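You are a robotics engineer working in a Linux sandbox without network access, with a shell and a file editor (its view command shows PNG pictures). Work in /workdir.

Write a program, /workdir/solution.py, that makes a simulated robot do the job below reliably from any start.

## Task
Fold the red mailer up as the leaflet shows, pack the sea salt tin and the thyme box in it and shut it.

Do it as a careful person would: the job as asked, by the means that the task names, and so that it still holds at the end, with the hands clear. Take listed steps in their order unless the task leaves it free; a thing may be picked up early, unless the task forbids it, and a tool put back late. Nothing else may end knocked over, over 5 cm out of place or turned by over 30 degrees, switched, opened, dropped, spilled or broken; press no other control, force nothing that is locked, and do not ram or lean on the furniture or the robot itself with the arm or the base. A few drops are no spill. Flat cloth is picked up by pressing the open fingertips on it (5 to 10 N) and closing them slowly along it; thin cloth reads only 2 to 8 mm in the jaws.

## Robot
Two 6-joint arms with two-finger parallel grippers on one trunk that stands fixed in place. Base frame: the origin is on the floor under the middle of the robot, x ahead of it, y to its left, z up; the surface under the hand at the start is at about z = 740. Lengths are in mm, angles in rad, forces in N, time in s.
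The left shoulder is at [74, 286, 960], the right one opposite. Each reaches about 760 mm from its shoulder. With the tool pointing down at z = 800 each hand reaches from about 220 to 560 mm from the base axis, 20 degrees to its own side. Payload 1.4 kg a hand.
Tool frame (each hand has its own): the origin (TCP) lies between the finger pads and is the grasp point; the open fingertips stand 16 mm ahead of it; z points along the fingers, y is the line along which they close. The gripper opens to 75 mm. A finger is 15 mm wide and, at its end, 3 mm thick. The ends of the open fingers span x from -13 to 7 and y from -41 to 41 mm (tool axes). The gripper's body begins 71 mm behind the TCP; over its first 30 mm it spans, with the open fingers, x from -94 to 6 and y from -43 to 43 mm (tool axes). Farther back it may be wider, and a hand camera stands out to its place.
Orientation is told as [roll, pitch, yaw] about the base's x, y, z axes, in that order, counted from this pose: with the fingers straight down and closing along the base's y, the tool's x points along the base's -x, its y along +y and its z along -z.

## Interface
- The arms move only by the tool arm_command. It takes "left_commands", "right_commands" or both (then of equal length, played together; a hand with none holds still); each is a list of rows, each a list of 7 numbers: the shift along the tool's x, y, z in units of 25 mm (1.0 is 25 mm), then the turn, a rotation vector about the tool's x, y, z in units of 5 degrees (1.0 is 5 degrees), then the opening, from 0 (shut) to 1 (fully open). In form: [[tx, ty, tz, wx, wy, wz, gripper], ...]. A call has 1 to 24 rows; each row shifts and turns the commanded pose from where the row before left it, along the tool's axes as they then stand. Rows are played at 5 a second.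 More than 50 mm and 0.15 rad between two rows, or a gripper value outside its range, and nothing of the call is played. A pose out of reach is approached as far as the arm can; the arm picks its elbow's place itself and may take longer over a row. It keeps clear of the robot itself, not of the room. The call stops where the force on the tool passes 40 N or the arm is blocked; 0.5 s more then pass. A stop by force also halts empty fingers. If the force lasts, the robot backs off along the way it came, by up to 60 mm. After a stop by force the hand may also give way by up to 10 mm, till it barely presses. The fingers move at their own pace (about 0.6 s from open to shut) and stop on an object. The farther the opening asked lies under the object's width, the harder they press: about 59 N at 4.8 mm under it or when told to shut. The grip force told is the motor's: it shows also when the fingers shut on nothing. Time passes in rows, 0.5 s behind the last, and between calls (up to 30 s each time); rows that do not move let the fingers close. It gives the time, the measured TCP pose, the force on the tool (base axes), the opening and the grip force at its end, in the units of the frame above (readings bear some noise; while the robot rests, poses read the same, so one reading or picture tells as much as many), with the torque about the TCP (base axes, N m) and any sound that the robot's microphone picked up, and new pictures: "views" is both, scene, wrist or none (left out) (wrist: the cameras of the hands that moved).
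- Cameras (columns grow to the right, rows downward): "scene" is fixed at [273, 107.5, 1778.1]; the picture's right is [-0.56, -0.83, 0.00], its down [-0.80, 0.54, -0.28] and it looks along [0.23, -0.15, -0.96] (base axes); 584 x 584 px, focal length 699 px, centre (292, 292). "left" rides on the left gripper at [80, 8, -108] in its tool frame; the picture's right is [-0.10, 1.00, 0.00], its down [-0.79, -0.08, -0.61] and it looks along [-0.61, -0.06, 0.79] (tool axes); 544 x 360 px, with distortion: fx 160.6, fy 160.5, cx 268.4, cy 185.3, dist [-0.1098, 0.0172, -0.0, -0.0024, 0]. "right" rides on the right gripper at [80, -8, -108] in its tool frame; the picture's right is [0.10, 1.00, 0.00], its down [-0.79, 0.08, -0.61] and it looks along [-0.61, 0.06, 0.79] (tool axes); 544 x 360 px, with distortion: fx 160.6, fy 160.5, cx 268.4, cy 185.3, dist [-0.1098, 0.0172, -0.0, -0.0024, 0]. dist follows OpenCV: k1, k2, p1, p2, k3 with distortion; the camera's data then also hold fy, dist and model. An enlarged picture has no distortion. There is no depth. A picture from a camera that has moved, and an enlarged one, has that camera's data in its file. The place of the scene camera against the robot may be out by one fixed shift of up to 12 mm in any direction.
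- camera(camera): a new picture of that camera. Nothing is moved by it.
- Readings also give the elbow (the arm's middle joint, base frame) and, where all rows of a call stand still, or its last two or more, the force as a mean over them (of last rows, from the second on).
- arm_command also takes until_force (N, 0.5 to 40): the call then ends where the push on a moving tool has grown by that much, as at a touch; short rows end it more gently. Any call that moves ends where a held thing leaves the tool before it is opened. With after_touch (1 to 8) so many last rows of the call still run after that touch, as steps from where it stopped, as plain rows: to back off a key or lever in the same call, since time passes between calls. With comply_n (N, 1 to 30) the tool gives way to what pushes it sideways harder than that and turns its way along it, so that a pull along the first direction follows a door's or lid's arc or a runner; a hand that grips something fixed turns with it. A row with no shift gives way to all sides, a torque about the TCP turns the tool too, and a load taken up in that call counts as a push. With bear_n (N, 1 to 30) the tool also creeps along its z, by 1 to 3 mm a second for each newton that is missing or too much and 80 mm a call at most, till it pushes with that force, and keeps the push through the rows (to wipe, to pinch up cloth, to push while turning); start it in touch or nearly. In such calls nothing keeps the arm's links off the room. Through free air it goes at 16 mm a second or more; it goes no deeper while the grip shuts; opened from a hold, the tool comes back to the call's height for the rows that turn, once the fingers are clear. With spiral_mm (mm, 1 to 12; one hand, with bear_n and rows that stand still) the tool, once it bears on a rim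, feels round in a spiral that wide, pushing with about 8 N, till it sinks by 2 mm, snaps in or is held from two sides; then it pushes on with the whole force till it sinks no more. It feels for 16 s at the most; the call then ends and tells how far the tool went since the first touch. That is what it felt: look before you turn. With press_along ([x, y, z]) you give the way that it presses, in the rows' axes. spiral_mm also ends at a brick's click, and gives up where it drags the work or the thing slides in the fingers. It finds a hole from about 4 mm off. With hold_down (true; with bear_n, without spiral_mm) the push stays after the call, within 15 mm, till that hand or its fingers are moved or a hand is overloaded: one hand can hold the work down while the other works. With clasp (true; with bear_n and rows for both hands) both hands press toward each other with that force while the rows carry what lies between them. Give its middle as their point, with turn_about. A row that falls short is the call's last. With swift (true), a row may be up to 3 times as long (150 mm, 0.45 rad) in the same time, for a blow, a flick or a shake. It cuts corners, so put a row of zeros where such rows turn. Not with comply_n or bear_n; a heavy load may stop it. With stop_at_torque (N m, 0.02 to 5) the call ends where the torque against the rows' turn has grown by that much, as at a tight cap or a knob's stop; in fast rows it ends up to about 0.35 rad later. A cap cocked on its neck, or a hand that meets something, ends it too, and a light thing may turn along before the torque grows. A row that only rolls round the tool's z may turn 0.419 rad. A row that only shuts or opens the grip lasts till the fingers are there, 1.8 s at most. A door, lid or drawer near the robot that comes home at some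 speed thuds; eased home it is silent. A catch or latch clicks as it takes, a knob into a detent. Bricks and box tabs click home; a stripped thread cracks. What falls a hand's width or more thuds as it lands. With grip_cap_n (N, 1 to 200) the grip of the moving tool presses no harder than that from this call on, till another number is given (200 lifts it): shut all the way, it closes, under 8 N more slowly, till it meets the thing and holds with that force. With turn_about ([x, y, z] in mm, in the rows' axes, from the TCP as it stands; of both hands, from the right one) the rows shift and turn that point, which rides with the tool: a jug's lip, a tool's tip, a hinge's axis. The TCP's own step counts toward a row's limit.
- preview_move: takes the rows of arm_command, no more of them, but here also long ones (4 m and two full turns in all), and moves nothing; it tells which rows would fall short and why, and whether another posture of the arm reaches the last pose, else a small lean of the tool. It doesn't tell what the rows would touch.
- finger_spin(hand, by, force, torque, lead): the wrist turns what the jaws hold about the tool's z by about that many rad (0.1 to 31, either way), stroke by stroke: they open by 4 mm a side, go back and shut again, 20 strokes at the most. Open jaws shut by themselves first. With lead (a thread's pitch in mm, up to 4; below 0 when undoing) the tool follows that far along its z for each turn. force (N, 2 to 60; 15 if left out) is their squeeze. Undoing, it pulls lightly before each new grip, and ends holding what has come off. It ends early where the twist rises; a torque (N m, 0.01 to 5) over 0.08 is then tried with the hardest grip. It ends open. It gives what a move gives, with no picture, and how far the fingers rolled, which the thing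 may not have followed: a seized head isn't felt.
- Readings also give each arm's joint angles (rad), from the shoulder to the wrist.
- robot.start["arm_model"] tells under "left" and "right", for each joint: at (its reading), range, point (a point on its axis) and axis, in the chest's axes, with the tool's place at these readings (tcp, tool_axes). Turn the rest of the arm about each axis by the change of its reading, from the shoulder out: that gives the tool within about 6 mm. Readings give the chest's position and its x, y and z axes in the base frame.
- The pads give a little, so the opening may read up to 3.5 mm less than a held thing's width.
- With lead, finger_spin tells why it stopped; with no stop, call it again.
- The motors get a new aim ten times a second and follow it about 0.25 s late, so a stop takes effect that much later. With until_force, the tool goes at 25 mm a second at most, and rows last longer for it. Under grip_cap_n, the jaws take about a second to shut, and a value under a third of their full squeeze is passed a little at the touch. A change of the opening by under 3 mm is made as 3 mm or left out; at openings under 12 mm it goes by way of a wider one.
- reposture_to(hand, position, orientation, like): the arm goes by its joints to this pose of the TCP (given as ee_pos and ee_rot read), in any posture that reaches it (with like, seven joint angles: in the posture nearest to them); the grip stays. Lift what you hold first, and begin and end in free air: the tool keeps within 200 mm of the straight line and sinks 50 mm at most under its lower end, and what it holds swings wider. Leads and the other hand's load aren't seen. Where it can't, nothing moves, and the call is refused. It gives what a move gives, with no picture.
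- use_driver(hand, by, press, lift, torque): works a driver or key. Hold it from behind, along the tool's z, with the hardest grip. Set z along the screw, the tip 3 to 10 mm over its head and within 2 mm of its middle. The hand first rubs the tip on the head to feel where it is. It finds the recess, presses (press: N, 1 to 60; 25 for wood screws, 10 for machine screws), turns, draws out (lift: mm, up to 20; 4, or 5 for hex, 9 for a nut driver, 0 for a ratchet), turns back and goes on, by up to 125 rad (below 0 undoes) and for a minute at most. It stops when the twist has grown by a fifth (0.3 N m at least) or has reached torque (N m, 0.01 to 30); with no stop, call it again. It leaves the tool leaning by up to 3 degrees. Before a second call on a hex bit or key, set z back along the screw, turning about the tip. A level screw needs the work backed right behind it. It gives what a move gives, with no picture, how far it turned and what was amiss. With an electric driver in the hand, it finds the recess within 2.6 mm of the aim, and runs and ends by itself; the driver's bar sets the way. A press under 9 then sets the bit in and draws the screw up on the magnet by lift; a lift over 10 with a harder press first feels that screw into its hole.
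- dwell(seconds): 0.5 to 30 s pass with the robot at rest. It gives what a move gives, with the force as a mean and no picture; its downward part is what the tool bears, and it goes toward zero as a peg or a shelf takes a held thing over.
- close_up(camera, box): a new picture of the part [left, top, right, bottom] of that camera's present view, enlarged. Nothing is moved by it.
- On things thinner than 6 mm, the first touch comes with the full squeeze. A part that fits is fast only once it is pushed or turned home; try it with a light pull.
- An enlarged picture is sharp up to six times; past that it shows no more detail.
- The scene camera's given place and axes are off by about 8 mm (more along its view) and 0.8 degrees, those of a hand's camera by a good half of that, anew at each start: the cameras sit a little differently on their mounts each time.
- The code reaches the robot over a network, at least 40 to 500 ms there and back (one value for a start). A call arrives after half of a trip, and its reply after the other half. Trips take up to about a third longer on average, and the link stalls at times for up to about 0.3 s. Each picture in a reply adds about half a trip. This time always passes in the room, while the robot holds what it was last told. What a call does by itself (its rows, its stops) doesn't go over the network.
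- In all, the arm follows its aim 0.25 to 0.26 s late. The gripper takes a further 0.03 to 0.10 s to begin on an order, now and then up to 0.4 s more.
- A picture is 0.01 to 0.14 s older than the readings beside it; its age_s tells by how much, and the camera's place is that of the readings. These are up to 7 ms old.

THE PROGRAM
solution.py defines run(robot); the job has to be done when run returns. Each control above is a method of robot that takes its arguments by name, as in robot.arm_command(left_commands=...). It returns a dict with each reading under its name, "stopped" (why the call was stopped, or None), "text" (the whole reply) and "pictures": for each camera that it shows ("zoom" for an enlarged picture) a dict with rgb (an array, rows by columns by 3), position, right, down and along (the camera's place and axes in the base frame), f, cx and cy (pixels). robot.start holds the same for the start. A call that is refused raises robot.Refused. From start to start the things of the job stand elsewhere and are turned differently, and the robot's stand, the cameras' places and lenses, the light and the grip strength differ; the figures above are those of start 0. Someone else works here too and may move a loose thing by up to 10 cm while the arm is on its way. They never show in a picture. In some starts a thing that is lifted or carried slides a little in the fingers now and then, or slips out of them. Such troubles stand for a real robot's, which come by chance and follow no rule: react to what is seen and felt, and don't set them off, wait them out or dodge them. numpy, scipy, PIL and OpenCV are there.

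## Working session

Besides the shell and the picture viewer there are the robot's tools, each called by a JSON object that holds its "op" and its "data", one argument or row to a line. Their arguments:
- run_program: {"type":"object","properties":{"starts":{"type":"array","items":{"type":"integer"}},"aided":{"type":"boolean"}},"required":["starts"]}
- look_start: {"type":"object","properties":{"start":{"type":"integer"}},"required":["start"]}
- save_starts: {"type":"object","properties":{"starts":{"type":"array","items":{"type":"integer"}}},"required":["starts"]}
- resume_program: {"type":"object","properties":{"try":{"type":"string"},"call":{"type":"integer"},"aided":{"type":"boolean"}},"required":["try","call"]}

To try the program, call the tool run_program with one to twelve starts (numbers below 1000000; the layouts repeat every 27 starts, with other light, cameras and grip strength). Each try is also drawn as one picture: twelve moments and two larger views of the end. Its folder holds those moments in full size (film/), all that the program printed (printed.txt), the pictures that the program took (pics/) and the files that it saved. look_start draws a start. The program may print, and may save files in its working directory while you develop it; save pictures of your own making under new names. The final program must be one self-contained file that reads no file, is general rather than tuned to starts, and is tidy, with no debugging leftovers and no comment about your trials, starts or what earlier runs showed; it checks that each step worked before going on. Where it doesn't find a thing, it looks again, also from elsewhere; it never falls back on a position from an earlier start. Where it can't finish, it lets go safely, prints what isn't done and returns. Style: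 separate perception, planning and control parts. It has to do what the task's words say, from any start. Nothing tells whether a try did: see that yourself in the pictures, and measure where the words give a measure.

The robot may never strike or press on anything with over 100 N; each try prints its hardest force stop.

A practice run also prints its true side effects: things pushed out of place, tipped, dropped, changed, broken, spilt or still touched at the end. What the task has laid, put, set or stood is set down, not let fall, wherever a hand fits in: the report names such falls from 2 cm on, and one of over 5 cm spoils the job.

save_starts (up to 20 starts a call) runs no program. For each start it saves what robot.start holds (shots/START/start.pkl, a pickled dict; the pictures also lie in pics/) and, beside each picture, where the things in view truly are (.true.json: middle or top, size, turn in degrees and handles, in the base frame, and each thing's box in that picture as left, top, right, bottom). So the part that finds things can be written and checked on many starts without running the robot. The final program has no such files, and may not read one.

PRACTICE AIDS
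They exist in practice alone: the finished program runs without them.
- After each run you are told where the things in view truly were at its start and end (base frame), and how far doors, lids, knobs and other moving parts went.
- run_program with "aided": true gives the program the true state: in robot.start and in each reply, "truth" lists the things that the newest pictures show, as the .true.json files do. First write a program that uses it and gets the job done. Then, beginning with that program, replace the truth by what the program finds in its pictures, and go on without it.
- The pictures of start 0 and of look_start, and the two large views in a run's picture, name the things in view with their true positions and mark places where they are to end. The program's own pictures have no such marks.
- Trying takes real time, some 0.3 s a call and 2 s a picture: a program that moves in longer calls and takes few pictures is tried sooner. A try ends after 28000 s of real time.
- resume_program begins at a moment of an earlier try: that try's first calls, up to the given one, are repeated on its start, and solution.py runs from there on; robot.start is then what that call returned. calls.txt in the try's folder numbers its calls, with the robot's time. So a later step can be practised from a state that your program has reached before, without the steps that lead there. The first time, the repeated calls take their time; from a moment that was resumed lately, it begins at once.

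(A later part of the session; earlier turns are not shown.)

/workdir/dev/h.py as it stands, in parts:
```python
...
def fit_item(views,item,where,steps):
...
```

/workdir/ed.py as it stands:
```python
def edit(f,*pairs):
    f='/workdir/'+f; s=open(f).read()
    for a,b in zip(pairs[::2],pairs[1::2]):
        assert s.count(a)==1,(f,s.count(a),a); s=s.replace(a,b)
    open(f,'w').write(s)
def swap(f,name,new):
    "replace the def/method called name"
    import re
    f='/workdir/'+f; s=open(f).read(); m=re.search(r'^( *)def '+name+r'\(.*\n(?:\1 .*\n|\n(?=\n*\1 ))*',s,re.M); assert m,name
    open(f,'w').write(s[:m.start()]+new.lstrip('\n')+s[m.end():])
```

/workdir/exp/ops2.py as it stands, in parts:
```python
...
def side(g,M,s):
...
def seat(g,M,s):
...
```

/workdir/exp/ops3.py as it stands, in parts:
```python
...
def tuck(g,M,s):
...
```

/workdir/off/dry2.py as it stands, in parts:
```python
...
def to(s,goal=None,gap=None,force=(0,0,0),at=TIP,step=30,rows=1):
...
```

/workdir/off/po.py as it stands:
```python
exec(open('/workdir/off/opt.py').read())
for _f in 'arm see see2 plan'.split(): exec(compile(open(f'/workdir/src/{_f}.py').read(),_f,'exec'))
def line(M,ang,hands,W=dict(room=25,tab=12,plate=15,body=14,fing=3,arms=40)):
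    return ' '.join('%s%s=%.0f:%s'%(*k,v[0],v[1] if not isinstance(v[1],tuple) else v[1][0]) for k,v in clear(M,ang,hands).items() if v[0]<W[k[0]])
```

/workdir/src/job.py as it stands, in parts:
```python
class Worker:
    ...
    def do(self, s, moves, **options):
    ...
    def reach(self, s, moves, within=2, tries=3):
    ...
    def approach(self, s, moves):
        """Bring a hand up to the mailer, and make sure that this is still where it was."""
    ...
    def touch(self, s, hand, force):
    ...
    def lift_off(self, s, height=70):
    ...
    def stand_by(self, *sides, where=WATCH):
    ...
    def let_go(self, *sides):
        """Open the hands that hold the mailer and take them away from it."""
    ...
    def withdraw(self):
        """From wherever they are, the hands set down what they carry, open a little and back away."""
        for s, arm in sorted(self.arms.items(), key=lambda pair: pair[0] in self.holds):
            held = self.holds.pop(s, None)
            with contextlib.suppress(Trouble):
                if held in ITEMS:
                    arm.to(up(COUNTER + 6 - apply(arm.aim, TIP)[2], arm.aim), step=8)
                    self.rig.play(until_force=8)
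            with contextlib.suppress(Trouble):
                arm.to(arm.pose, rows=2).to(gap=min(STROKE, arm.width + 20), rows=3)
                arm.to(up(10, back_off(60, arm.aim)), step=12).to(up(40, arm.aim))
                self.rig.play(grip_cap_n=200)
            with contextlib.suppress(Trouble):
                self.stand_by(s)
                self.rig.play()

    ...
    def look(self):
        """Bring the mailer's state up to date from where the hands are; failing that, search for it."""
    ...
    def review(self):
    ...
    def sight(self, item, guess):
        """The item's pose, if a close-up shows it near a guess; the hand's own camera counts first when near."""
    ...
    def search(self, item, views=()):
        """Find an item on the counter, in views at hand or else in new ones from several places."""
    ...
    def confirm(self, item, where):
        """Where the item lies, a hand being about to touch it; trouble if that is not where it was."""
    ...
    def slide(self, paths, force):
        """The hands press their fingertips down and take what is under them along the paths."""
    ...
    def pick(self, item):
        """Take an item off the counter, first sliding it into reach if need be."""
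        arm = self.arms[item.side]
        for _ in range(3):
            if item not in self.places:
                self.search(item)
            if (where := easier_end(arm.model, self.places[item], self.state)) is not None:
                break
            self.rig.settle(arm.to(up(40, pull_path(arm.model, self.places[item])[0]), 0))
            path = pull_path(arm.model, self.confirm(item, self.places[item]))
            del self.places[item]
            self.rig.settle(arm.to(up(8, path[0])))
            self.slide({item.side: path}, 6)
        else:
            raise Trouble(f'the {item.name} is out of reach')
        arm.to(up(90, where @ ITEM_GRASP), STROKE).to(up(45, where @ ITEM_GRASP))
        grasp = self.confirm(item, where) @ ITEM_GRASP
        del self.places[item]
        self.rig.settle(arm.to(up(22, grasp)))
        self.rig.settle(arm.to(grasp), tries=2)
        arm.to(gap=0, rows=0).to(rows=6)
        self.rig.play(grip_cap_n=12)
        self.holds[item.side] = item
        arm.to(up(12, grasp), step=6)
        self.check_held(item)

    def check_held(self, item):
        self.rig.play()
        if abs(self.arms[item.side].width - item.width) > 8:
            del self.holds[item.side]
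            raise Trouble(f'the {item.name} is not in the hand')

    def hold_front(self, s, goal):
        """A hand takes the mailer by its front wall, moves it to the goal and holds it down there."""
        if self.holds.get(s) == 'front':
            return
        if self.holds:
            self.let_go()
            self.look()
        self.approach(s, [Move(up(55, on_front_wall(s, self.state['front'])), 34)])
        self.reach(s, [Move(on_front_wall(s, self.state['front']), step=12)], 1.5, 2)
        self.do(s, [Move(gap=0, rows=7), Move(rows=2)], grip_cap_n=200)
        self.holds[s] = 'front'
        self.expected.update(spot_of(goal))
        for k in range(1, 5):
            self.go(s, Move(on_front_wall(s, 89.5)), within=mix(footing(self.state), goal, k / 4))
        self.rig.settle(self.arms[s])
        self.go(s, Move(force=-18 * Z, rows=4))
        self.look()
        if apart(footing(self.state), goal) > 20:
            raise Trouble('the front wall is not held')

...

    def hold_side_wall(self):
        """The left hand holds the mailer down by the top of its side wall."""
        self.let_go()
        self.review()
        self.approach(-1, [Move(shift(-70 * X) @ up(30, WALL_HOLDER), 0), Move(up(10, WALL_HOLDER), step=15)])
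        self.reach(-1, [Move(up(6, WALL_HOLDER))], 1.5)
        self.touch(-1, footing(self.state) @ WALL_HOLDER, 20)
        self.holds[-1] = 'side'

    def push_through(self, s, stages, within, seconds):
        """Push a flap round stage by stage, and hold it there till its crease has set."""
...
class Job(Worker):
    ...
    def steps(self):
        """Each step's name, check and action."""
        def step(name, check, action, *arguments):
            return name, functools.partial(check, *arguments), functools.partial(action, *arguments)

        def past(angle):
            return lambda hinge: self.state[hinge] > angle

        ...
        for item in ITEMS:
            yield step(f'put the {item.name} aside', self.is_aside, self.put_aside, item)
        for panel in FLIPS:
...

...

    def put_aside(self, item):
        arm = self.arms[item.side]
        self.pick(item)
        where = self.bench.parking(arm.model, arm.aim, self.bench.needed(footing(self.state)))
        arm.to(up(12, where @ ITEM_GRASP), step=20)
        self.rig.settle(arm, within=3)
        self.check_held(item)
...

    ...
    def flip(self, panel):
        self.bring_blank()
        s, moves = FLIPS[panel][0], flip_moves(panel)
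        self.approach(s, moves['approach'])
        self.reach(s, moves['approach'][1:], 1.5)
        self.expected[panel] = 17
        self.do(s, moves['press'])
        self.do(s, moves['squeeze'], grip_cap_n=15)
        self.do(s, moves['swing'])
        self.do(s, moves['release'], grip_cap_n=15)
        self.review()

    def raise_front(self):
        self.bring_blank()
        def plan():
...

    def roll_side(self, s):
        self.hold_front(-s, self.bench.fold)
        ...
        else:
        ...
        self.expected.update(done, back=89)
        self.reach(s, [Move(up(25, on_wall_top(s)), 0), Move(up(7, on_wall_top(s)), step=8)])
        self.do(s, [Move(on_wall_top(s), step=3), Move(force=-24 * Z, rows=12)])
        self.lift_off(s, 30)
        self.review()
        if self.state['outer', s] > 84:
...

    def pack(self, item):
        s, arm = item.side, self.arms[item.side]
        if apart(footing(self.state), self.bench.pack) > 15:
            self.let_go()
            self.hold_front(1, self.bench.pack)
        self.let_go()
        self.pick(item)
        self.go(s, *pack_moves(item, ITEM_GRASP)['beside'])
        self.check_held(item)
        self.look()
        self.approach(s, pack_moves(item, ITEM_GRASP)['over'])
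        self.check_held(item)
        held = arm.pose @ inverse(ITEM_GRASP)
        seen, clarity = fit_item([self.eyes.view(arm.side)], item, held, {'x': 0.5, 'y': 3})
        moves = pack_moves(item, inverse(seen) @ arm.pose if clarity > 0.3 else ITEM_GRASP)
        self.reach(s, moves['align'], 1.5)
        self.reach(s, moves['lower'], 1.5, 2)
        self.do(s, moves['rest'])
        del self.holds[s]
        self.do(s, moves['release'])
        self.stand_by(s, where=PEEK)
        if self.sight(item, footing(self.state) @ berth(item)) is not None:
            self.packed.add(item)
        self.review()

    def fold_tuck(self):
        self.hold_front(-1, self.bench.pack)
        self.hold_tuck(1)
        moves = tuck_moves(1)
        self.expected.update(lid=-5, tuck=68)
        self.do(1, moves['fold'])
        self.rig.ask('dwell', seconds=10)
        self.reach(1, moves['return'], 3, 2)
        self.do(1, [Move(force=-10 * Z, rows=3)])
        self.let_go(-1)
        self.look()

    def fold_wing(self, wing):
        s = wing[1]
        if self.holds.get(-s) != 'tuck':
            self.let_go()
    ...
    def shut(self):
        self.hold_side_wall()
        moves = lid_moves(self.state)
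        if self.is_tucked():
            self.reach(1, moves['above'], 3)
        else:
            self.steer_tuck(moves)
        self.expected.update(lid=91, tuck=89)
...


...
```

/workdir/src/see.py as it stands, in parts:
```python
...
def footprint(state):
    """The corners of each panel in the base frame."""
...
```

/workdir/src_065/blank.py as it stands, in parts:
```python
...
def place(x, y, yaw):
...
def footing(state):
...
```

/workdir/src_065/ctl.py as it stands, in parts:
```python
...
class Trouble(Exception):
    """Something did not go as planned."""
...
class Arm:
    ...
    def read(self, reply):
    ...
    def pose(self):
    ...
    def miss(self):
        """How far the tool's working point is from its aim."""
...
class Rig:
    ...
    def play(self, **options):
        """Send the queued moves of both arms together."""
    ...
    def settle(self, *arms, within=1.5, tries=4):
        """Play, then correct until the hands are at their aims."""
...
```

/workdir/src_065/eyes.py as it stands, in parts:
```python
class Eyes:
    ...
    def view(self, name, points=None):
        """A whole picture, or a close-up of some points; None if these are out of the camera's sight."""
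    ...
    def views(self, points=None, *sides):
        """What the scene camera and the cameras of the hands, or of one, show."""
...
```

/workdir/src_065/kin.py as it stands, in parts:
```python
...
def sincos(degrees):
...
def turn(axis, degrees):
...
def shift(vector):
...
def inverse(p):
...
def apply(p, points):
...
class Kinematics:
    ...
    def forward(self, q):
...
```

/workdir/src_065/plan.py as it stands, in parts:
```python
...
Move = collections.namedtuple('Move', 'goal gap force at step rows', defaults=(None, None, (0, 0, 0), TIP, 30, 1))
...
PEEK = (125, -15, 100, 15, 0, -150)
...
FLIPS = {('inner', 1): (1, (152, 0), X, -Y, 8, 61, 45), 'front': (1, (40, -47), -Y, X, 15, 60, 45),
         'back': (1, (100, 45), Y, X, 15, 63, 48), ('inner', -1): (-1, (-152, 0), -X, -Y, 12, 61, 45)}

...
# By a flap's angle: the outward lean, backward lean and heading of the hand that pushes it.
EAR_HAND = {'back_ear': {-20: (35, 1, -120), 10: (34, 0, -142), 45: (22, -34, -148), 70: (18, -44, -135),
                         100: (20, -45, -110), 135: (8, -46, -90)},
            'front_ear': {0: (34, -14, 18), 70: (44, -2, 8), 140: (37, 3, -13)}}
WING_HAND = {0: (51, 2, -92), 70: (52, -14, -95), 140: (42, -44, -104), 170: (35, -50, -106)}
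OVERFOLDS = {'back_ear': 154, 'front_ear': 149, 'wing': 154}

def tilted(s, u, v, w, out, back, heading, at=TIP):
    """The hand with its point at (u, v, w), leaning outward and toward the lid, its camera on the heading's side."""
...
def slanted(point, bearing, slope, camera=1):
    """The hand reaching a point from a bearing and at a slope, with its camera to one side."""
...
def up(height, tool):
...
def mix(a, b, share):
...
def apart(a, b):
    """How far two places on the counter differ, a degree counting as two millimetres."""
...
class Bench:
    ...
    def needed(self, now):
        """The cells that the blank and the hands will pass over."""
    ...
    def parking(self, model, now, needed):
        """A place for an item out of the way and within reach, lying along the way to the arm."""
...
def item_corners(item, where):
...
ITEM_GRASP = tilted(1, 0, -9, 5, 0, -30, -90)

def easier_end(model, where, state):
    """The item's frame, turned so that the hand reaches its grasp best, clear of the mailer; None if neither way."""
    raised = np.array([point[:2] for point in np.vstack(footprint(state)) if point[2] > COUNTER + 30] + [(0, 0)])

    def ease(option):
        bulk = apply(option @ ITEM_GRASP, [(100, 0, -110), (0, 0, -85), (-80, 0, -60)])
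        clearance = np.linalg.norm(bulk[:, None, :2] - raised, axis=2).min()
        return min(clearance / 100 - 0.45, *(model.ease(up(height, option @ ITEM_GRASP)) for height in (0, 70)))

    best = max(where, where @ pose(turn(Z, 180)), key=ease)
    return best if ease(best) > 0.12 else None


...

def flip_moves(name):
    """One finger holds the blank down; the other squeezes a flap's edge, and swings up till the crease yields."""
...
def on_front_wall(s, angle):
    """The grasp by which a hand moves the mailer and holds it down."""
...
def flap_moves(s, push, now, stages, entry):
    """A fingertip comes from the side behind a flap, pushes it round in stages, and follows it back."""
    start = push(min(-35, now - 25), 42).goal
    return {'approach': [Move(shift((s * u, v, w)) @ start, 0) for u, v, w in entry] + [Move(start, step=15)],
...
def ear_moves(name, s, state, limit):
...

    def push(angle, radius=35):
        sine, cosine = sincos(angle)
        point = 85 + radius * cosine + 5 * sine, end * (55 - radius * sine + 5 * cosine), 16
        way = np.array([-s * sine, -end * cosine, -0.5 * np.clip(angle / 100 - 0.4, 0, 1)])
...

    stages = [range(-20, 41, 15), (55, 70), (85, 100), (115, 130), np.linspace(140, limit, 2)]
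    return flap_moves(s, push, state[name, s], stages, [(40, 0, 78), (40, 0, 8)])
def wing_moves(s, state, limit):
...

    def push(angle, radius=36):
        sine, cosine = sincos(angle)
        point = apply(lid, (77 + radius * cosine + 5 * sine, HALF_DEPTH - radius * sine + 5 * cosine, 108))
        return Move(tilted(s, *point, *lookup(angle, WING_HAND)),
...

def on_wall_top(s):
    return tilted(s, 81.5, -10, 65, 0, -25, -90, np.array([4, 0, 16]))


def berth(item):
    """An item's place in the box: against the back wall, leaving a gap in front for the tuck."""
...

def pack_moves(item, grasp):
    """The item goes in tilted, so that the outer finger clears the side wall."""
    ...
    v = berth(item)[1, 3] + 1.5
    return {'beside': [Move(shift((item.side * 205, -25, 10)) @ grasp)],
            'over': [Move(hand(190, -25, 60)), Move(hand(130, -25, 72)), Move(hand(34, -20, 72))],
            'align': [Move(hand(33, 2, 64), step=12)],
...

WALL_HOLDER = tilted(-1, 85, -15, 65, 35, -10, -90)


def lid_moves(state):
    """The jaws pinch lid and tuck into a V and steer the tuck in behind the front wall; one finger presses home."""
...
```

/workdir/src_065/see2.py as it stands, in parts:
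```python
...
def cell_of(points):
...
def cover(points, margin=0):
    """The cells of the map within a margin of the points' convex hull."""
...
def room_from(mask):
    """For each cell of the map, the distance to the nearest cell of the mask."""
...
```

```bash
cd /workdir && python3 - <<'E'
from ed import *
edit('src/plan.py',
'''EAR_HAND = {'back_ear': {-20: (35, 1, -120), 10: (34, 0, -142), 45: (22, -34, -148), 70: (18, -44, -135),
                         100: (20, -45, -110), 135: (8, -46, -90)},''',
'''EAR_HAND = {'back_ear': {-20: (38, 5, -110), 10: (31, 1, -139), 30: (28, -8, -163), 50: (18, -46, -138),
                         72: (21, -44, -133), 100: (25, -46, -112), 135: (8, -46, -90)},''',
'''    def push(angle, radius=35):
        sine, cosine = sincos(angle)
        point = 85''','''    def push(angle, wide=0):
        (sine, cosine), radius = sincos(angle), np.interp(angle, [40, 100], [31, 35]) + wide
        point = 85''',
'''    def push(angle, radius=36):
        sine, cosine = sincos(angle)
''','''    def push(angle, wide=0):
        (sine, cosine), radius = sincos(angle), 36 + wide
''',"push(min(-35, now - 25), 42).goal","push(min(-35, now - 25), 7).goal",
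"stages = [range(-20, 41, 15), (55, 70), (85, 100)","stages = [(-20, -5, 10, 25), (35, 45), (55, 70), (85, 100)",
"'back': (1, (100, 45), Y, X, 15, 63, 48)","'back': (1, (100, 45), Y, X, 15, 60, 54)",
"'wing': 154}","'wing': 156}",
'''def flip_moves(name):''','''FLIP_HOLDER = slanted((-62, -8, BOARD), 190, 50, -1)


def flip_moves(name):''',
'''def on_wall_top(s):
    return tilted(s, 81.5, -10, 65, 0, -25, -90, np.array([4, 0, 16]))
''','''def seat_moves(s, u):
    """Both fingertips press on the top of a side wall."""
    hand = tilted(s, u, -10, 65, 0, -25, -90, np.array([4, 0, 16]))
    return {'approach': [Move(up(25, hand), 4), Move(up(7, hand), step=8)],
            'press': [Move(hand, step=3), Move(force=-24 * Z, rows=12)]}
''',
'''def lid_moves(state):''','''def lean_moves():
    """A finger behind the upright lid leans it forward."""
    way = [(150, 50, 215, -10), (35, 100, 200, -10), (35, 100, 142, -8), (35, 45, 140, 0), (35, 4, 127, 0),
           (35, 45, 175, -8), (150, 40, 200, -10)]
    return [Move(tilted(1, u, v, w, 10, back, 0), 0, step=15) for u, v, w, back in way]


def lid_moves(state):''')
swap('src/plan.py','easier_end','''
def easier_end(model, where, state):
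    """The item's frame, turned so that the hand reaches its grasp best, clear of the mailer, and with what ease."""
    raised = np.array([point[:2] for point in np.vstack(footprint(state)) if point[2] > COUNTER + 30] + [(0, 0)])

    def ease(option):
        bulk = apply(option @ ITEM_GRASP, [(100, 0, -110), (0, 0, -85), (-80, 0, -60)])
        clearance = np.linalg.norm(bulk[:, None, :2] - raised, axis=2).min()
        return min(clearance / 100 - 0.45, *(model.ease(up(height, option @ ITEM_GRASP)) for height in (0, 70)))

    return max(((option, ease(option)) for option in (where, where @ pose(turn(Z, 180)))), key=lambda pair: pair[1])
''')
swap('src/plan.py','pull_path','''
def way_into_reach(model, where, state, taken):
    """The shortest clear shift that brings an item to where the arm grasps it at ease."""
    room = room_from(taken | cover(np.vstack(footprint(state))))

    def merit(way):
        passed = room[cell_of(where[:3, 3] + np.outer([0.4, 0.7, 1], way))]
        return (min(0.4, easier_end(model, shift(way) @ where, state)[1]) + np.minimum(passed, 60).mean() / 60
                - np.linalg.norm(way) / 2000)

    return max(([x, y, 0] for x in range(-180, 91, 30) for y in range(-120, 121, 40)), key=merit)


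def pull_path(model, where, way):
    """Poses in which a fingertip on top of an item slides it along a way."""
    def hand(point):
        back = (model.kin.base - point)[:2]
        return slanted(point, np.degrees(np.arctan2(*back[::-1])),
                       np.interp(np.linalg.norm(back), [220, 450, 740], [105, 80, 25]), -np.sign(model.kin.base[1]))

    return [hand(where[:3, 3] + ITEM_HEIGHT * Z + step) for step in np.linspace((0, 0, 0), way, 7)]
''')
edit('src/plan.py','''def pack_moves(item, grasp):''','''def stowage(item, where, state):
    """Whether an item lies in the box, and whether it leaves room there for the other item, the wings and the tuck."""
    u, v, _ = apply(inverse(footing(state)), item_corners(item, where)).T * [[item.side], [1], [1]]
    return abs(u.mean()) < 80 and abs(v.mean()) < 50, -4 < u.min() and u.max() < 73 and v.min() > -46


def stow_path(item, where, state):
    """Poses in which the open fingertips, on top of an item in the box, slide it to its berth."""
    goal = footing(state) @ shift(3 * Y) @ berth(item)
    start = min(where, where @ pose(turn(Z, 180)), key=lambda option: apart(option, goal))
    return [mix(start, goal, k / 4) @ tilted(1, 0, 0, ITEM_HEIGHT, 0, -10, -90) for k in range(5)]


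def pack_moves(item, grasp):''',
'''    return {'beside': [Move(shift((item.side * 205, -25, 10)) @ grasp)],
            'over': [Move(hand(190, -25, 60)), Move(hand(130, -25, 72)), Move(hand(34, -20, 72))],''',
'''    return {'beside': [Move(shift((item.side * 215, -25, 10)) @ grasp), Move(hand(200, -25, 72))],
            'over': [Move(hand(34, -20, 72))],''')

edit('src/job.py','''                if held in ITEMS:
                    arm.to(up(COUNTER + 6 - apply(arm.aim, TIP)[2], arm.aim), step=8)
                    self.rig.play(until_force=8)
''','''                if held in ITEMS:
                    self.set_down(held, 85)
''',
'''            if (where := easier_end(arm.model, self.places[item], self.state)) is not None:
                break
            self.rig.settle(arm.to(up(40, pull_path(arm.model, self.places[item])[0]), 0))
            path = pull_path(arm.model, self.confirm(item, self.places[item]))
''','''            where, ease = easier_end(arm.model, self.places[item], self.state)
            if ease > 0.12:
                break
            way = way_into_reach(arm.model, where, self.state, self.bench.taken)
            self.rig.settle(arm.to(up(40, pull_path(arm.model, where, way)[0]), 0))
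            path = pull_path(arm.model, self.confirm(item, where), way)
''',
'''    def hold_front(self, s, goal):''','''    def set_down(self, item, height):
        """Carry the item in hand at a height to a place out of the way, and lay it there."""
        arm = self.arms[item.side]
        where = self.bench.parking(arm.model, arm.aim, self.bench.needed(footing(self.state)))
        arm.to(up(COUNTER + height - (arm.aim @ inverse(ITEM_GRASP))[2, 3], arm.aim), step=15)
        arm.to(up(height, where @ ITEM_GRASP), step=20).to(up(12, where @ ITEM_GRASP), step=15)
        self.rig.settle(arm, within=3)
        self.check_held(item)
        arm.to(where @ ITEM_GRASP, force=-2 * Z, step=4).to(gap=item.width - 3, rows=0).to(gap=STROKE, rows=4)
        arm.to(up(80, arm.aim), step=20)
        self.holds.pop(item.side, None)
        self.confirm(item, where)

    def hold_front(self, s, goal):''',
'''            del self.holds[item.side]
            raise Trouble(f'the {item.name} is not in the hand')''','''            self.holds.pop(item.side, None)
            raise Trouble(f'the {item.name} is not in the hand')''',
'''        s, moves = FLIPS[panel][0], flip_moves(panel)
        self.approach(s, moves['approach'])
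''','''        s, moves = FLIPS[panel][0], flip_moves(panel)
        self.approach(s, moves['approach'])
        if panel == 'back':
            self.reach(-1, [Move(up(70, FLIP_HOLDER), 0), Move(up(8, FLIP_HOLDER), step=15)], 3)
            self.touch(-1, footing(self.state) @ FLIP_HOLDER, 15)
''','''        self.do(s, moves['release'], grip_cap_n=15)
''','''        self.do(s, moves['release'], grip_cap_n=15)
        if panel == 'back':
            self.lift_off(-1)
''',
'''        self.reach(s, [Move(up(25, on_wall_top(s)), 0), Move(up(7, on_wall_top(s)), step=8)])
        self.do(s, [Move(on_wall_top(s), step=3), Move(force=-24 * Z, rows=12)])
        self.lift_off(s, 30)
''','''        self.seat(s)
''','''    def roll_side(self, s):''','''    def seat(self, s):
        """Press a side wall's top level; if the fingers slip off it, once more a little to the other side."""
        u = 83
        for _ in range(3):
            self.reach(s, seat_moves(s, u)['approach'])
            self.do(s, seat_moves(s, u)['press'])
            across, _, height = self.arms[s].miss() @ footing(self.state)[:3, :3]
            self.lift_off(s, 30)
            if height > -6:
                break
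            u -= np.copysign(3, s * across)

    def roll_side(self, s):''',
'''        self.hold_side_wall()
        moves''','''        self.hold_side_wall()
        if self.state['lid'] < 5:
            self.expected.update(lid=17)
            self.do(1, lean_moves())
            self.look()
        moves''')
swap('src/job.py','put_aside','''
    def put_aside(self, item):
        self.pick(item)
        self.set_down(item, 12)
        self.stand_by(item.side)
''')
swap('src/job.py','pack','''
    def pack(self, item):
        """Lay an item in the box; or, if it lies askew in there, slide it into place."""
        if apart(footing(self.state), self.bench.pack) > 15:
            self.let_go()
            self.hold_front(1, self.bench.pack)
        self.let_go()
        if item not in self.places:
            self.stand_by(item.side, where=PEEK)
            self.search(item, self.eyes.views())
        if stowage(item, self.places[item], self.state)[0]:
            self.stow(item)
        else:
            self.carry_in(item)
        self.stand_by(item.side, where=PEEK)
        self.look()
        seen = self.sight(item, footing(self.state) @ berth(item))
        if seen is not None and all(stowage(item, seen, self.state)):
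            self.packed.add(item)
        self.review()

    def stow(self, item):
        where = inverse(footing(self.state)) @ self.places.pop(item)
        self.hold_side_wall(-item.side)
        path = stow_path(item, footing(self.state) @ where, self.state)
        self.rig.settle(self.arms[item.side].to(up(80, path[0]), 30).to(up(8, path[0]), step=12))
        self.slide({item.side: path}, 5)

    def carry_in(self, item):
        s, arm = item.side, self.arms[item.side]
        self.pick(item)
        for stage in ('beside', 'over'):
            self.approach(s, pack_moves(item, ITEM_GRASP)[stage])
            self.check_held(item)
        held = arm.pose @ inverse(ITEM_GRASP)
        seen, clarity = fit_item([self.eyes.view(arm.side)], item, held, {'x': 0.5, 'y': 3})
        moves = pack_moves(item, inverse(seen) @ arm.pose if clarity > 0.3 else ITEM_GRASP)
        self.reach(s, moves['align'], 1.5)
        self.check_held(item)
        self.reach(s, moves['lower'], 1.5, 2)
        self.do(s, moves['rest'])
        del self.holds[s]
        self.do(s, moves['release'])
''')
swap('src/job.py','hold_side_wall','''
    def hold_side_wall(self, s):
        """A hand holds the mailer down by the top of its side wall."""
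        self.let_go()
        self.review()
        hand = on_side_wall(s)
        self.approach(s, [Move(shift(s * 70 * X) @ up(30, hand), 0), Move(up(10, hand), step=15)])
        self.reach(s, [Move(up(6, hand))], 1.5)
        self.touch(s, footing(self.state) @ hand, 20)
        self.holds[s] = 'side'
''')
edit('src/job.py',"self.hold_side_wall()","self.hold_side_wall(-1)")
edit('src/plan.py','''WALL_HOLDER = tilted(-1, 85, -15, 65, 35, -10, -90)
''','''def on_side_wall(s):
    return tilted(s, 85, -15, 65, 35, -10, -90)
''')
E
./mk.sh dev/h.py
cat > off/t23.py <<'E'
exec(open('/workdir/off/po.py').read())
ang={'front':90,'back':90,'tuck':68}|{(k,s):a for s in(-1,1) for k,a in(('outer',90),('top',94),('inner',86),('front_ear',90),('back_ear',90),('wing',92))}
for x in (420,):
  for m,lid in zip(lean_moves(),(-12,-12,-12,10,40,17,17)):
    print(lid,line(place(x,0,-90),{**ang,'lid':lid},{1:(m.goal,0,[]),-1:(on_side_wall(-1),0,['tip',('outer',-1),('top',-1)])},dict(room=30,tab=12,plate=15,body=14,fing=15,arms=60)))
ang|={'tuck':0,('wing',1):0,('wing',-1):0}; st={**FLAT,'x':420,'yaw':-90}
for it in ITEMS:
  for u,v,a in((50,-5,0),(20,0,30),(30,-5,-40)):
    for T in stow_path(it,footing(st)@pose(turn(Z,a),(it.side*u,v,3)),st)[::4]:
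        print(it.side,u,v,a,line(footing(st),ang,{it.side:(inverse(footing(st))@T,30,[]),-it.side:(on_side_wall(-it.side),0,['tip',('outer',-it.side),('top',-it.side)])}))
E
python3 off/t23.py; grep -h "pack:21" runs/06[35]*/log.txt | sed 's/.*pack:21//' | cut -c1-110
```

```text
-12 bodyL=8:lid
-12 roomR=-9:4 bodyL=8:lid arms=47:
-12 roomR=19:4 fingR=15:tuck bodyR=9:tuck bodyL=8:lid arms=26:
10 roomR=21:4 fingR=3:lid bodyL=7:wing arms=35:
40 fingR=5:lid bodyL=11:lid arms=28:
17 bodyL=7:lid arms=35:
17 bodyL=7:lid
-1 50 -5 0 fingL=-12:wing bodyL=-14:wing fingR=-10:wing bodyR=-6:wing
-1 50 -5 0 fingL=-10:lid bodyL=-12:lid fingR=-10:wing bodyR=-6:wing
-1 20 0 30 fingL=-10:lid bodyL=-12:lid fingR=-10:wing bodyR=-6:wing arms=38:
-1 20 0 30 fingL=-10:lid bodyL=-12:lid fingR=-10:wing bodyR=-6:wing
-1 30 -5 -40 fingL=-8:lid bodyL=-13:lid fingR=-10:wing bodyR=-6:wing arms=25:
-1 30 -5 -40 fingL=-10:lid bodyL=-12:lid fingR=-10:wing bodyR=-6:wing
1 50 -5 0 fingR=-12:wing bodyR=-14:wing fingL=-10:wing bodyL=-6:wing
1 50 -5 0 fingR=-6:lid bodyR=-12:lid fingL=-10:wing bodyL=-6:wing
1 20 0 30 fingR=-8:lid bodyR=-12:lid fingL=-10:wing bodyL=-6:wing arms=24:
1 20 0 30 fingR=-6:lid bodyR=-12:lid fingL=-10:wing bodyL=-6:wing
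1 30 -5 -40 fingR=-9:lid bodyR=-12:lid fingL=-10:wing bodyL=-6:wing arms=37:
1 30 -5 -40 fingR=-6:lid bodyR=-12:lid fingL=-10:wing bodyL=-6:wing
 l m-4,0,0 g12 F0,-2,3
 sea 424,31,-91 0.79 d[ 1.  -0.5  0. ][ 0.   0.  -0.8] e[-0.7 -0.9  0. ] tilt0 uv[-33.2   8.4  12. ]
 r m0,2,2 g6 F0,0,4
 thy 423,-33,-91 0.75 d[-1.5  3.5  0. ][ 0.   0.  -0.7] e[0.1 0.8 0. ] tilt0 uv[33.  5. 12.]
 l m-2,-1,1 g12 F0,1,4
 sea 431,35,-93 0.82 d[-1.   6.5  0. ][ 0.  0. -3.] e[ 0.5 -0.7  0. ] tilt0 uv[-34.3   7.8  12. ]
 r m3,0,-1 g0 F0,-3,3
 thy 421,-36,-90 0.76 d[ 2.  -4.5  0. ][0.  0.  1.5] e[-0.3 -0.1  0. ] tilt0 uv[37.   1.3 12. ]
 l m-3,-2,-1 g14 F1,0,3
 sea 432,33,-91 0.83 d[0.5 4.5 0. ][ 0.   0.  -0.8] e[0.6 0.1 0. ] tilt0 uv[-33.2   8.4  12. ]
 r m5,0,0 g10 F-1,-1,3
 thy 428,-33,-91 0.74 d[0.5 2.  0. ][ 0.   0.  -0.7] e[1.3 0.7 0. ] tilt0 uv[33.9  5.6 12. ]
 l m-2,0,-3 g0 F0,-1,3
 sea 415,31,-90 0.79 d[ 1.5 -7.5  0. ][ 0.   0.  -0.8] e[ 1.5 -0.   0. ] tilt0 uv[-34.    0.6  12. ]
 r m3,-2,-1 g0 F1,-3,2
 thy 417,-35,-86 0.76 d[-0. -2.  0.][0. 0. 3.] e[0.1 1.9 0. ] tilt0 uv[35.1  5.4 12. ]
 l m-3,0,-2 g14 F0,-2,2
 sea 432,36,-91 0.83 d[-1.  3.  0.][ 0.   0.  -0.7] e[ 1.  -0.9  0. ] tilt0 uv[-34.2   8.4  12. ]
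 r m2,-2,1 g6 F0,0,2
 thy 424,-32,-90 0.79 d[ 0.5 -3.   0. ][0.  0.  0.8] e[0.5 1.2 0. ] tilt0 uv[36.   1.6 12. ]
 l m-2,0,-1 g10 F0,0,3
 sea 431,24,-91 0.76 d[ 1.5 -0.5  0. ][ 0.   0.  -0.7] e[-0.7 -1.2  0. ] tilt0 uv[-31.   7.  12.]
 r m5,0,-1 g6 F-1,1,3
 thy 430,-43,-90 0.61 d[3. 1. 0.][0. 0. 0.] e[ 2.2 -0.3  0. ] tilt0 uv[37.  3. 12.]
 l m-1,1,-1 g10 F0,-1,4
 sea 432,34,-91 0.84 d[-1.  4.  0.][ 0.   0.  -0.7] e[-0.7  1.1  0. ] tilt0 uv[-34.9   6.6  12. ]
 r m6,-3,-1 g11 F0,1,4
 thy 435,-36,-89 0.84 d[1.5 1.5 0. ][0. 0. 0.] e[-1.6  0.6  0. ] tilt0 uv[36.2  5.7 12. ]
 l m-2,0,-1 g8 F-1,-1,3
 sea 424,32,-91 0.79 d[ 0.5 -1.5  0. ][ 0.   0.  -0.8] e[-0.   0.9  0. ] tilt0 uv[-32.   6.  12.]
 r m4,-1,-3 g11 F0,1,3
 thy 423,-35,-88 0.76 d[ 1.  -0.5  0. ][0.  0.  1.5] e[1.2 1.5 0. ] tilt0 uv[36.  4. 12.]
 l m1,1,1 g12 F1,2,4
 sea 408,33,-92 0.81 d[-1.  1.  0.][ 0.   0.  -2.2] e[-2.2  0.5  0. ] tilt0 uv[-35.   8.  12.]
 r m1,-3,-1 g6 F-1,0,2
 thy 430,-32,-81 0.81 d[-0.5  1.5  0. ][0.  0.  8.2] e[-0.   1.5  0. ] tilt0 uv[35.8  3.1 12. ]
 l m-1,-2,-2 g11 F0,0,3
 sea 430,33,-89 0.82 d[-1. -2.  0.][0. 0. 0.] e[-1.2  2.   0. ] tilt0 uv[-33.9   7.6  12. ]
 r m2,0,1 g0 F-1,-1,2
 thy 434,-33,-87 0.79 d[-2.5  5.5  0. ][0.  0.  2.2] e[-3.2 -0.4  0. ] tilt0 uv[28.3  5.5 12. ]
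```

```bash
cd /workdir && python3 - <<'E'
from ed import *
swap('src/plan.py','lean_moves','''
def lean_moves():
    """A finger behind the upright lid leans it forward."""
    way = [(175, 85, 150, -12), (55, 100, 146, -12), (55, 45, 142, -3), (55, 4, 127, 0), (55, 48, 152, -8),
           (190, 50, 160, -10)]
    return [Move(tilted(1, u, v, w, 12, back, 0), 0, step=15) for u, v, w, back in way]
''')
swap('src/plan.py','stow_path','''
def stow_path(item, where, state):
    """Poses in which the open fingertips, on top of an item in the box, slide it to its berth."""
    goal = footing(state) @ shift(3 * Y) @ berth(item)
    start = min(where, where @ pose(turn(Z, 180)), key=lambda option: apart(option, goal))
    return [mix(start, goal, k / 4) @ tilted(1, 0, 0, ITEM_HEIGHT, 0, -30, -90) for k in range(5)]
''')
edit('src/plan.py','v.min() > -46','v.min() > -49','''def on_side_wall(s):
    return tilted(s, 85, -15, 65, 35, -10, -90)
''','''WALL_HOLDER = tilted(-1, 85, -15, 65, 35, -10, -90)
''')
swap('src/job.py','hold_side_wall','''
    def hold_side_wall(self):
        """The left hand holds the mailer down by the top of its side wall."""
        self.let_go()
        self.review()
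        self.approach(-1, [Move(shift(-70 * X) @ up(30, WALL_HOLDER), 0), Move(up(10, WALL_HOLDER), step=15)])
        self.reach(-1, [Move(up(6, WALL_HOLDER))], 1.5)
        self.touch(-1, footing(self.state) @ WALL_HOLDER, 20)
        self.holds[-1] = 'side'
''')
edit('src/job.py',"self.hold_side_wall(-1)","self.hold_side_wall()","self.hold_side_wall(-item.side)","self.hold_front(-item.side, self.bench.pack)")
E
cat > off/t23.py <<'E'
exec(open('/workdir/off/po.py').read())
ang={'front':90,'back':90,'tuck':68}|{(k,s):a for s in(-1,1) for k,a in(('outer',90),('top',94),('inner',86),('front_ear',90),('back_ear',90),('wing',92))}
for x in (420,):
  for m,lid in zip(lean_moves(),(-12,-12,10,40,17,17)):
    print(lid,line(place(x,0,-90),{**ang,'lid':lid},{1:(m.goal,0,[]),-1:(WALL_HOLDER,0,['tip',('outer',-1),('top',-1)])},dict(room=30,tab=12,plate=15,body=14,fing=15,arms=60)))
ang|={'tuck':0,('wing',1):0,('wing',-1):0}; st={**FLAT,'x':420,'yaw':-90}
for it in ITEMS:
  for u,v,a in((50,-5,0),(20,0,30),(30,-5,-40)):
    for T in stow_path(it,footing(st)@pose(turn(Z,a),(it.side*u,v,3)),st)[::4]:
        print(it.side,u,v,a,line(footing(st),ang,{it.side:(inverse(footing(st))@T,30,[]),-it.side:(on_front_wall(-it.side,90),3,['front'])}))
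E
python3 off/t23.py
```

```text
-12 bodyL=8:lid
-12 fingR=14:lid bodyR=9:tuck bodyL=8:lid arms=44:
10 fingR=2:tuck bodyL=7:wing arms=46:
40 fingR=5:lid bodyL=11:lid arms=46:
17 bodyL=7:lid arms=45:
17 bodyL=7:lid
-1 50 -5 0 fingL=-1:top bodyL=5:wing arms=12:
-1 50 -5 0 fingL=-4:lid bodyL=-6:lid arms=-5:
-1 20 0 30 fingL=-3:lid bodyL=-8:lid arms=-17:
-1 20 0 30 fingL=-4:lid bodyL=-6:lid arms=-5:
-1 30 -5 -40 fingL=-3:lid bodyL=-4:lid arms=10:
-1 30 -5 -40 fingL=-4:lid bodyL=-6:lid arms=-5:
1 50 -5 0 fingR=-1:inner bodyR=5:wing arms=12:
1 50 -5 0 fingR=-2:lid bodyR=-3:lid arms=-5:
1 20 0 30 fingR=-4:lid bodyR=-8:lid arms=2:
1 20 0 30 fingR=-2:lid bodyR=-3:lid arms=-5:
1 30 -5 -40 fingR=-0:lid bodyR=-4:lid arms=-18:
1 30 -5 -40 fingR=-2:lid bodyR=-3:lid arms=-5:
```

```bash
cd /workdir && python3 - <<'E'
from ed import *
edit('src/plan.py',"tilted(1, 0, 0, ITEM_HEIGHT, 0, -30, -90)","tilted(1, 0, -12, ITEM_HEIGHT, 0, -32, -90)","[(175, 85, 150, -12), (55, 100, 146, -12)","[(175, 90, 152, -12), (55, 103, 149, -12)")
swap('src/plan.py','stowage','''
def lies_inside(where, state):
    return (np.abs((inverse(footing(state)) @ where)[:2, 3]) < (70, 35)).all()


def lies_neatly(item, where, state):
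    """Whether an item in the box leaves room for the other one, for the wing and for the tuck."""
    u, v, _ = (apply(inverse(footing(state)), item_corners(item, where)) * (item.side, 1, 1)).T
    return -4 < u.min() and u.max() < 73 and v.min() > -49
''')
swap('src/job.py','pack','''
    def pack(self, item):
        if apart(footing(self.state), self.bench.pack) > 15:
            self.let_go()
            self.hold_front(1, self.bench.pack)
        self.let_go()
        where = self.places[item] if item in self.places else self.peek(item)
        if not lies_inside(where, self.state):
            self.carry_in(item)
            where = self.peek(item)
        if lies_inside(where, self.state) and not lies_neatly(item, where, self.state):
            path = stow_path(item, self.places.pop(item), self.state)
            self.rig.settle(self.arms[item.side].to(up(80, path[0]), 24).to(up(8, path[0]), step=12))
            self.slide({item.side: path}, 4)
            where = self.peek(item)
        if lies_inside(where, self.state):
            self.packed.add(item)
        self.review()
''')
swap('src/job.py','stow','''
    def peek(self, item):
        """Where an item lies, looking into the box first."""
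        self.stand_by(item.side, where=PEEK)
        self.look()
        if (where := self.sight(item, footing(self.state) @ berth(item))) is None:
            self.search(item, self.eyes.views())
        else:
            self.places[item] = where
        return self.places[item]
''')
E
./mk.sh dev/h.py; cat off/dry2.py | cut -c1-200 | head -40; timeout 500 python3 off/dry2.py "[9]" "[(250,700,0)]" 23 2>&1 | tail -20 | cut -c1-250
```

```text
"dry run with ideal robot and perception. usage: dry2.py layouts edge,leaflet,cy laststep"
import os; os.environ['OMP_NUM_THREADS']=os.environ['OPENBLAS_NUM_THREADS']='1'
import sys,pickle; C={}; exec(open('/workdir/off/chk.py').read(),C); sys.path.insert(0,'/workdir/off'); from things import find
for _f in 'kin blank arm see see2 plan ctl eyes job'.split(): exec(compile(open(f'/workdir/src/{_f}.py').read(),_f,'exec'))
class Fake:
    class Refused(Exception): pass
    start=pickle.load(open('/workdir/shots/9/start.pkl','rb'))
    def dwell(s,**k): return dict(text='')
LIM=dict(room=1,lean=-1,tab=10,guard=-3,body=6,fing=2,arms=40); worst={}
def low(k,v,tag=''):
    if v<worst.get(k,(LIM[k],))[0]:
        f=sys._getframe()
        while f.f_code.co_filename!='job' or f.f_code.co_name in('go','do','reach','approach','push_through'): f=f.f_back
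        worst[k]=(v,'%s@%s%d'%(tag,f.f_code.co_name[:5],f.f_lineno))
short=lambda n:str(n) if not isinstance(n,tuple) else n[0]+'LR'[n[1]>0]
ot=Arm.to; og=ArmModel.off_the_stand
def to(s,goal=None,gap=None,force=(0,0,0),at=TIP,step=30,rows=1):
    a0=s.aim; n=len(s.rows); ot(s,goal,gap,force,at,step,rows); h=s.side[0]
    for c,g in s.rows[n:]:
        q,r=s.model.kin.solve(c); rg=s.model.kin.range; low('room',r*100,h+str(np.minimum(q-rg[:,0],rg[:,1]-q).argmin()+1))
    q=s.model.joints(s.aim)[0]; low('lean',-57*np.linalg.norm(rotlog(s.aim[:3,:3].T@s.model.kin.forward(s.model.nearest(s.aim,s.at))[:3,:3])),h) if step!=30 or np.any(force) else 0; low('guard',s.mode
    free=step==30 and rows==1 and not np.any(force) and not J.holds.get(1 if h=='r' else -1) in('front','tuck')
    for sh in ((.2,.4,.6,.8,1) if free else (1,)):
        st={**J.state,**J.expected} if J.late else J.state
        c=C['check'](s.side,blend(a0,s.aim,sh),s.gap,footing(st),st,['floor']); low('tab',c['tab'],h)
        for k in('body','fing') if free else (): low(k,c[k][0],h+':'+short(c[k][1]))
    if np.any(force): J.late=True
    s.width=52 if J.holds.get(1 if h=='r' else -1) in ITEMS else s.gap
    return s
Arm.to=to; Arm.pose=property(lambda s:s.aim if hasattr(s,'aim') else s.reading)
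def play(s,**k):
    A=[a.rows or [(a.command,a.gap)] for a in s.arms.values()]; n=max(map(len,A))
    for i in range(n-1,-1,-3): low('arms',C['arms_dist'](*A[0][min(i,len(A[0])-1)],*A[1][min(i,len(A[1])-1)]))
    for a,r in zip(s.arms.values(),A): a.command=r[-1][0]; a.rows=[]
Rig.play=play; Eyes.view=lambda *a:None; fit_item=lambda v,i,w,s:(w,1)
def look(s,*a): s.rig.play(); s.state={**s.state,**s.expected}; s.expected={}; s.late=False
overfold=lambda st:144
_l=Job.latch
Job.latch=lambda *a:_l(*a) or True
def survey(s):
9 250 0 1 put_aside to=528,280
9 pull 1
9 250 0 2 put_aside to=536,-304
9 250 0 7 raise_front tab=6l@raise370 fing=-1l:front@raise372
9 250 0 8 raise_back tab=-3l@touch41 body=1l:wingL@lift_45 fing=-1l:wingL@lift_45
9 250 0 11 lift_side tab=1r@lift_424
9 250 0 12 roll_side body=-1r:tuck@stand51 fing=-1r:outerR@latch448
9 250 0 15 lift_side tab=1l@lift_424
9 250 0 16 roll_side body=-1l:tuck@stand51 fing=-1l:outerL@latch448
9 250 0 17 pack body=-0l:tuck@stand51
9 250 0 18 pack body=-0r:tuck@stand51
```

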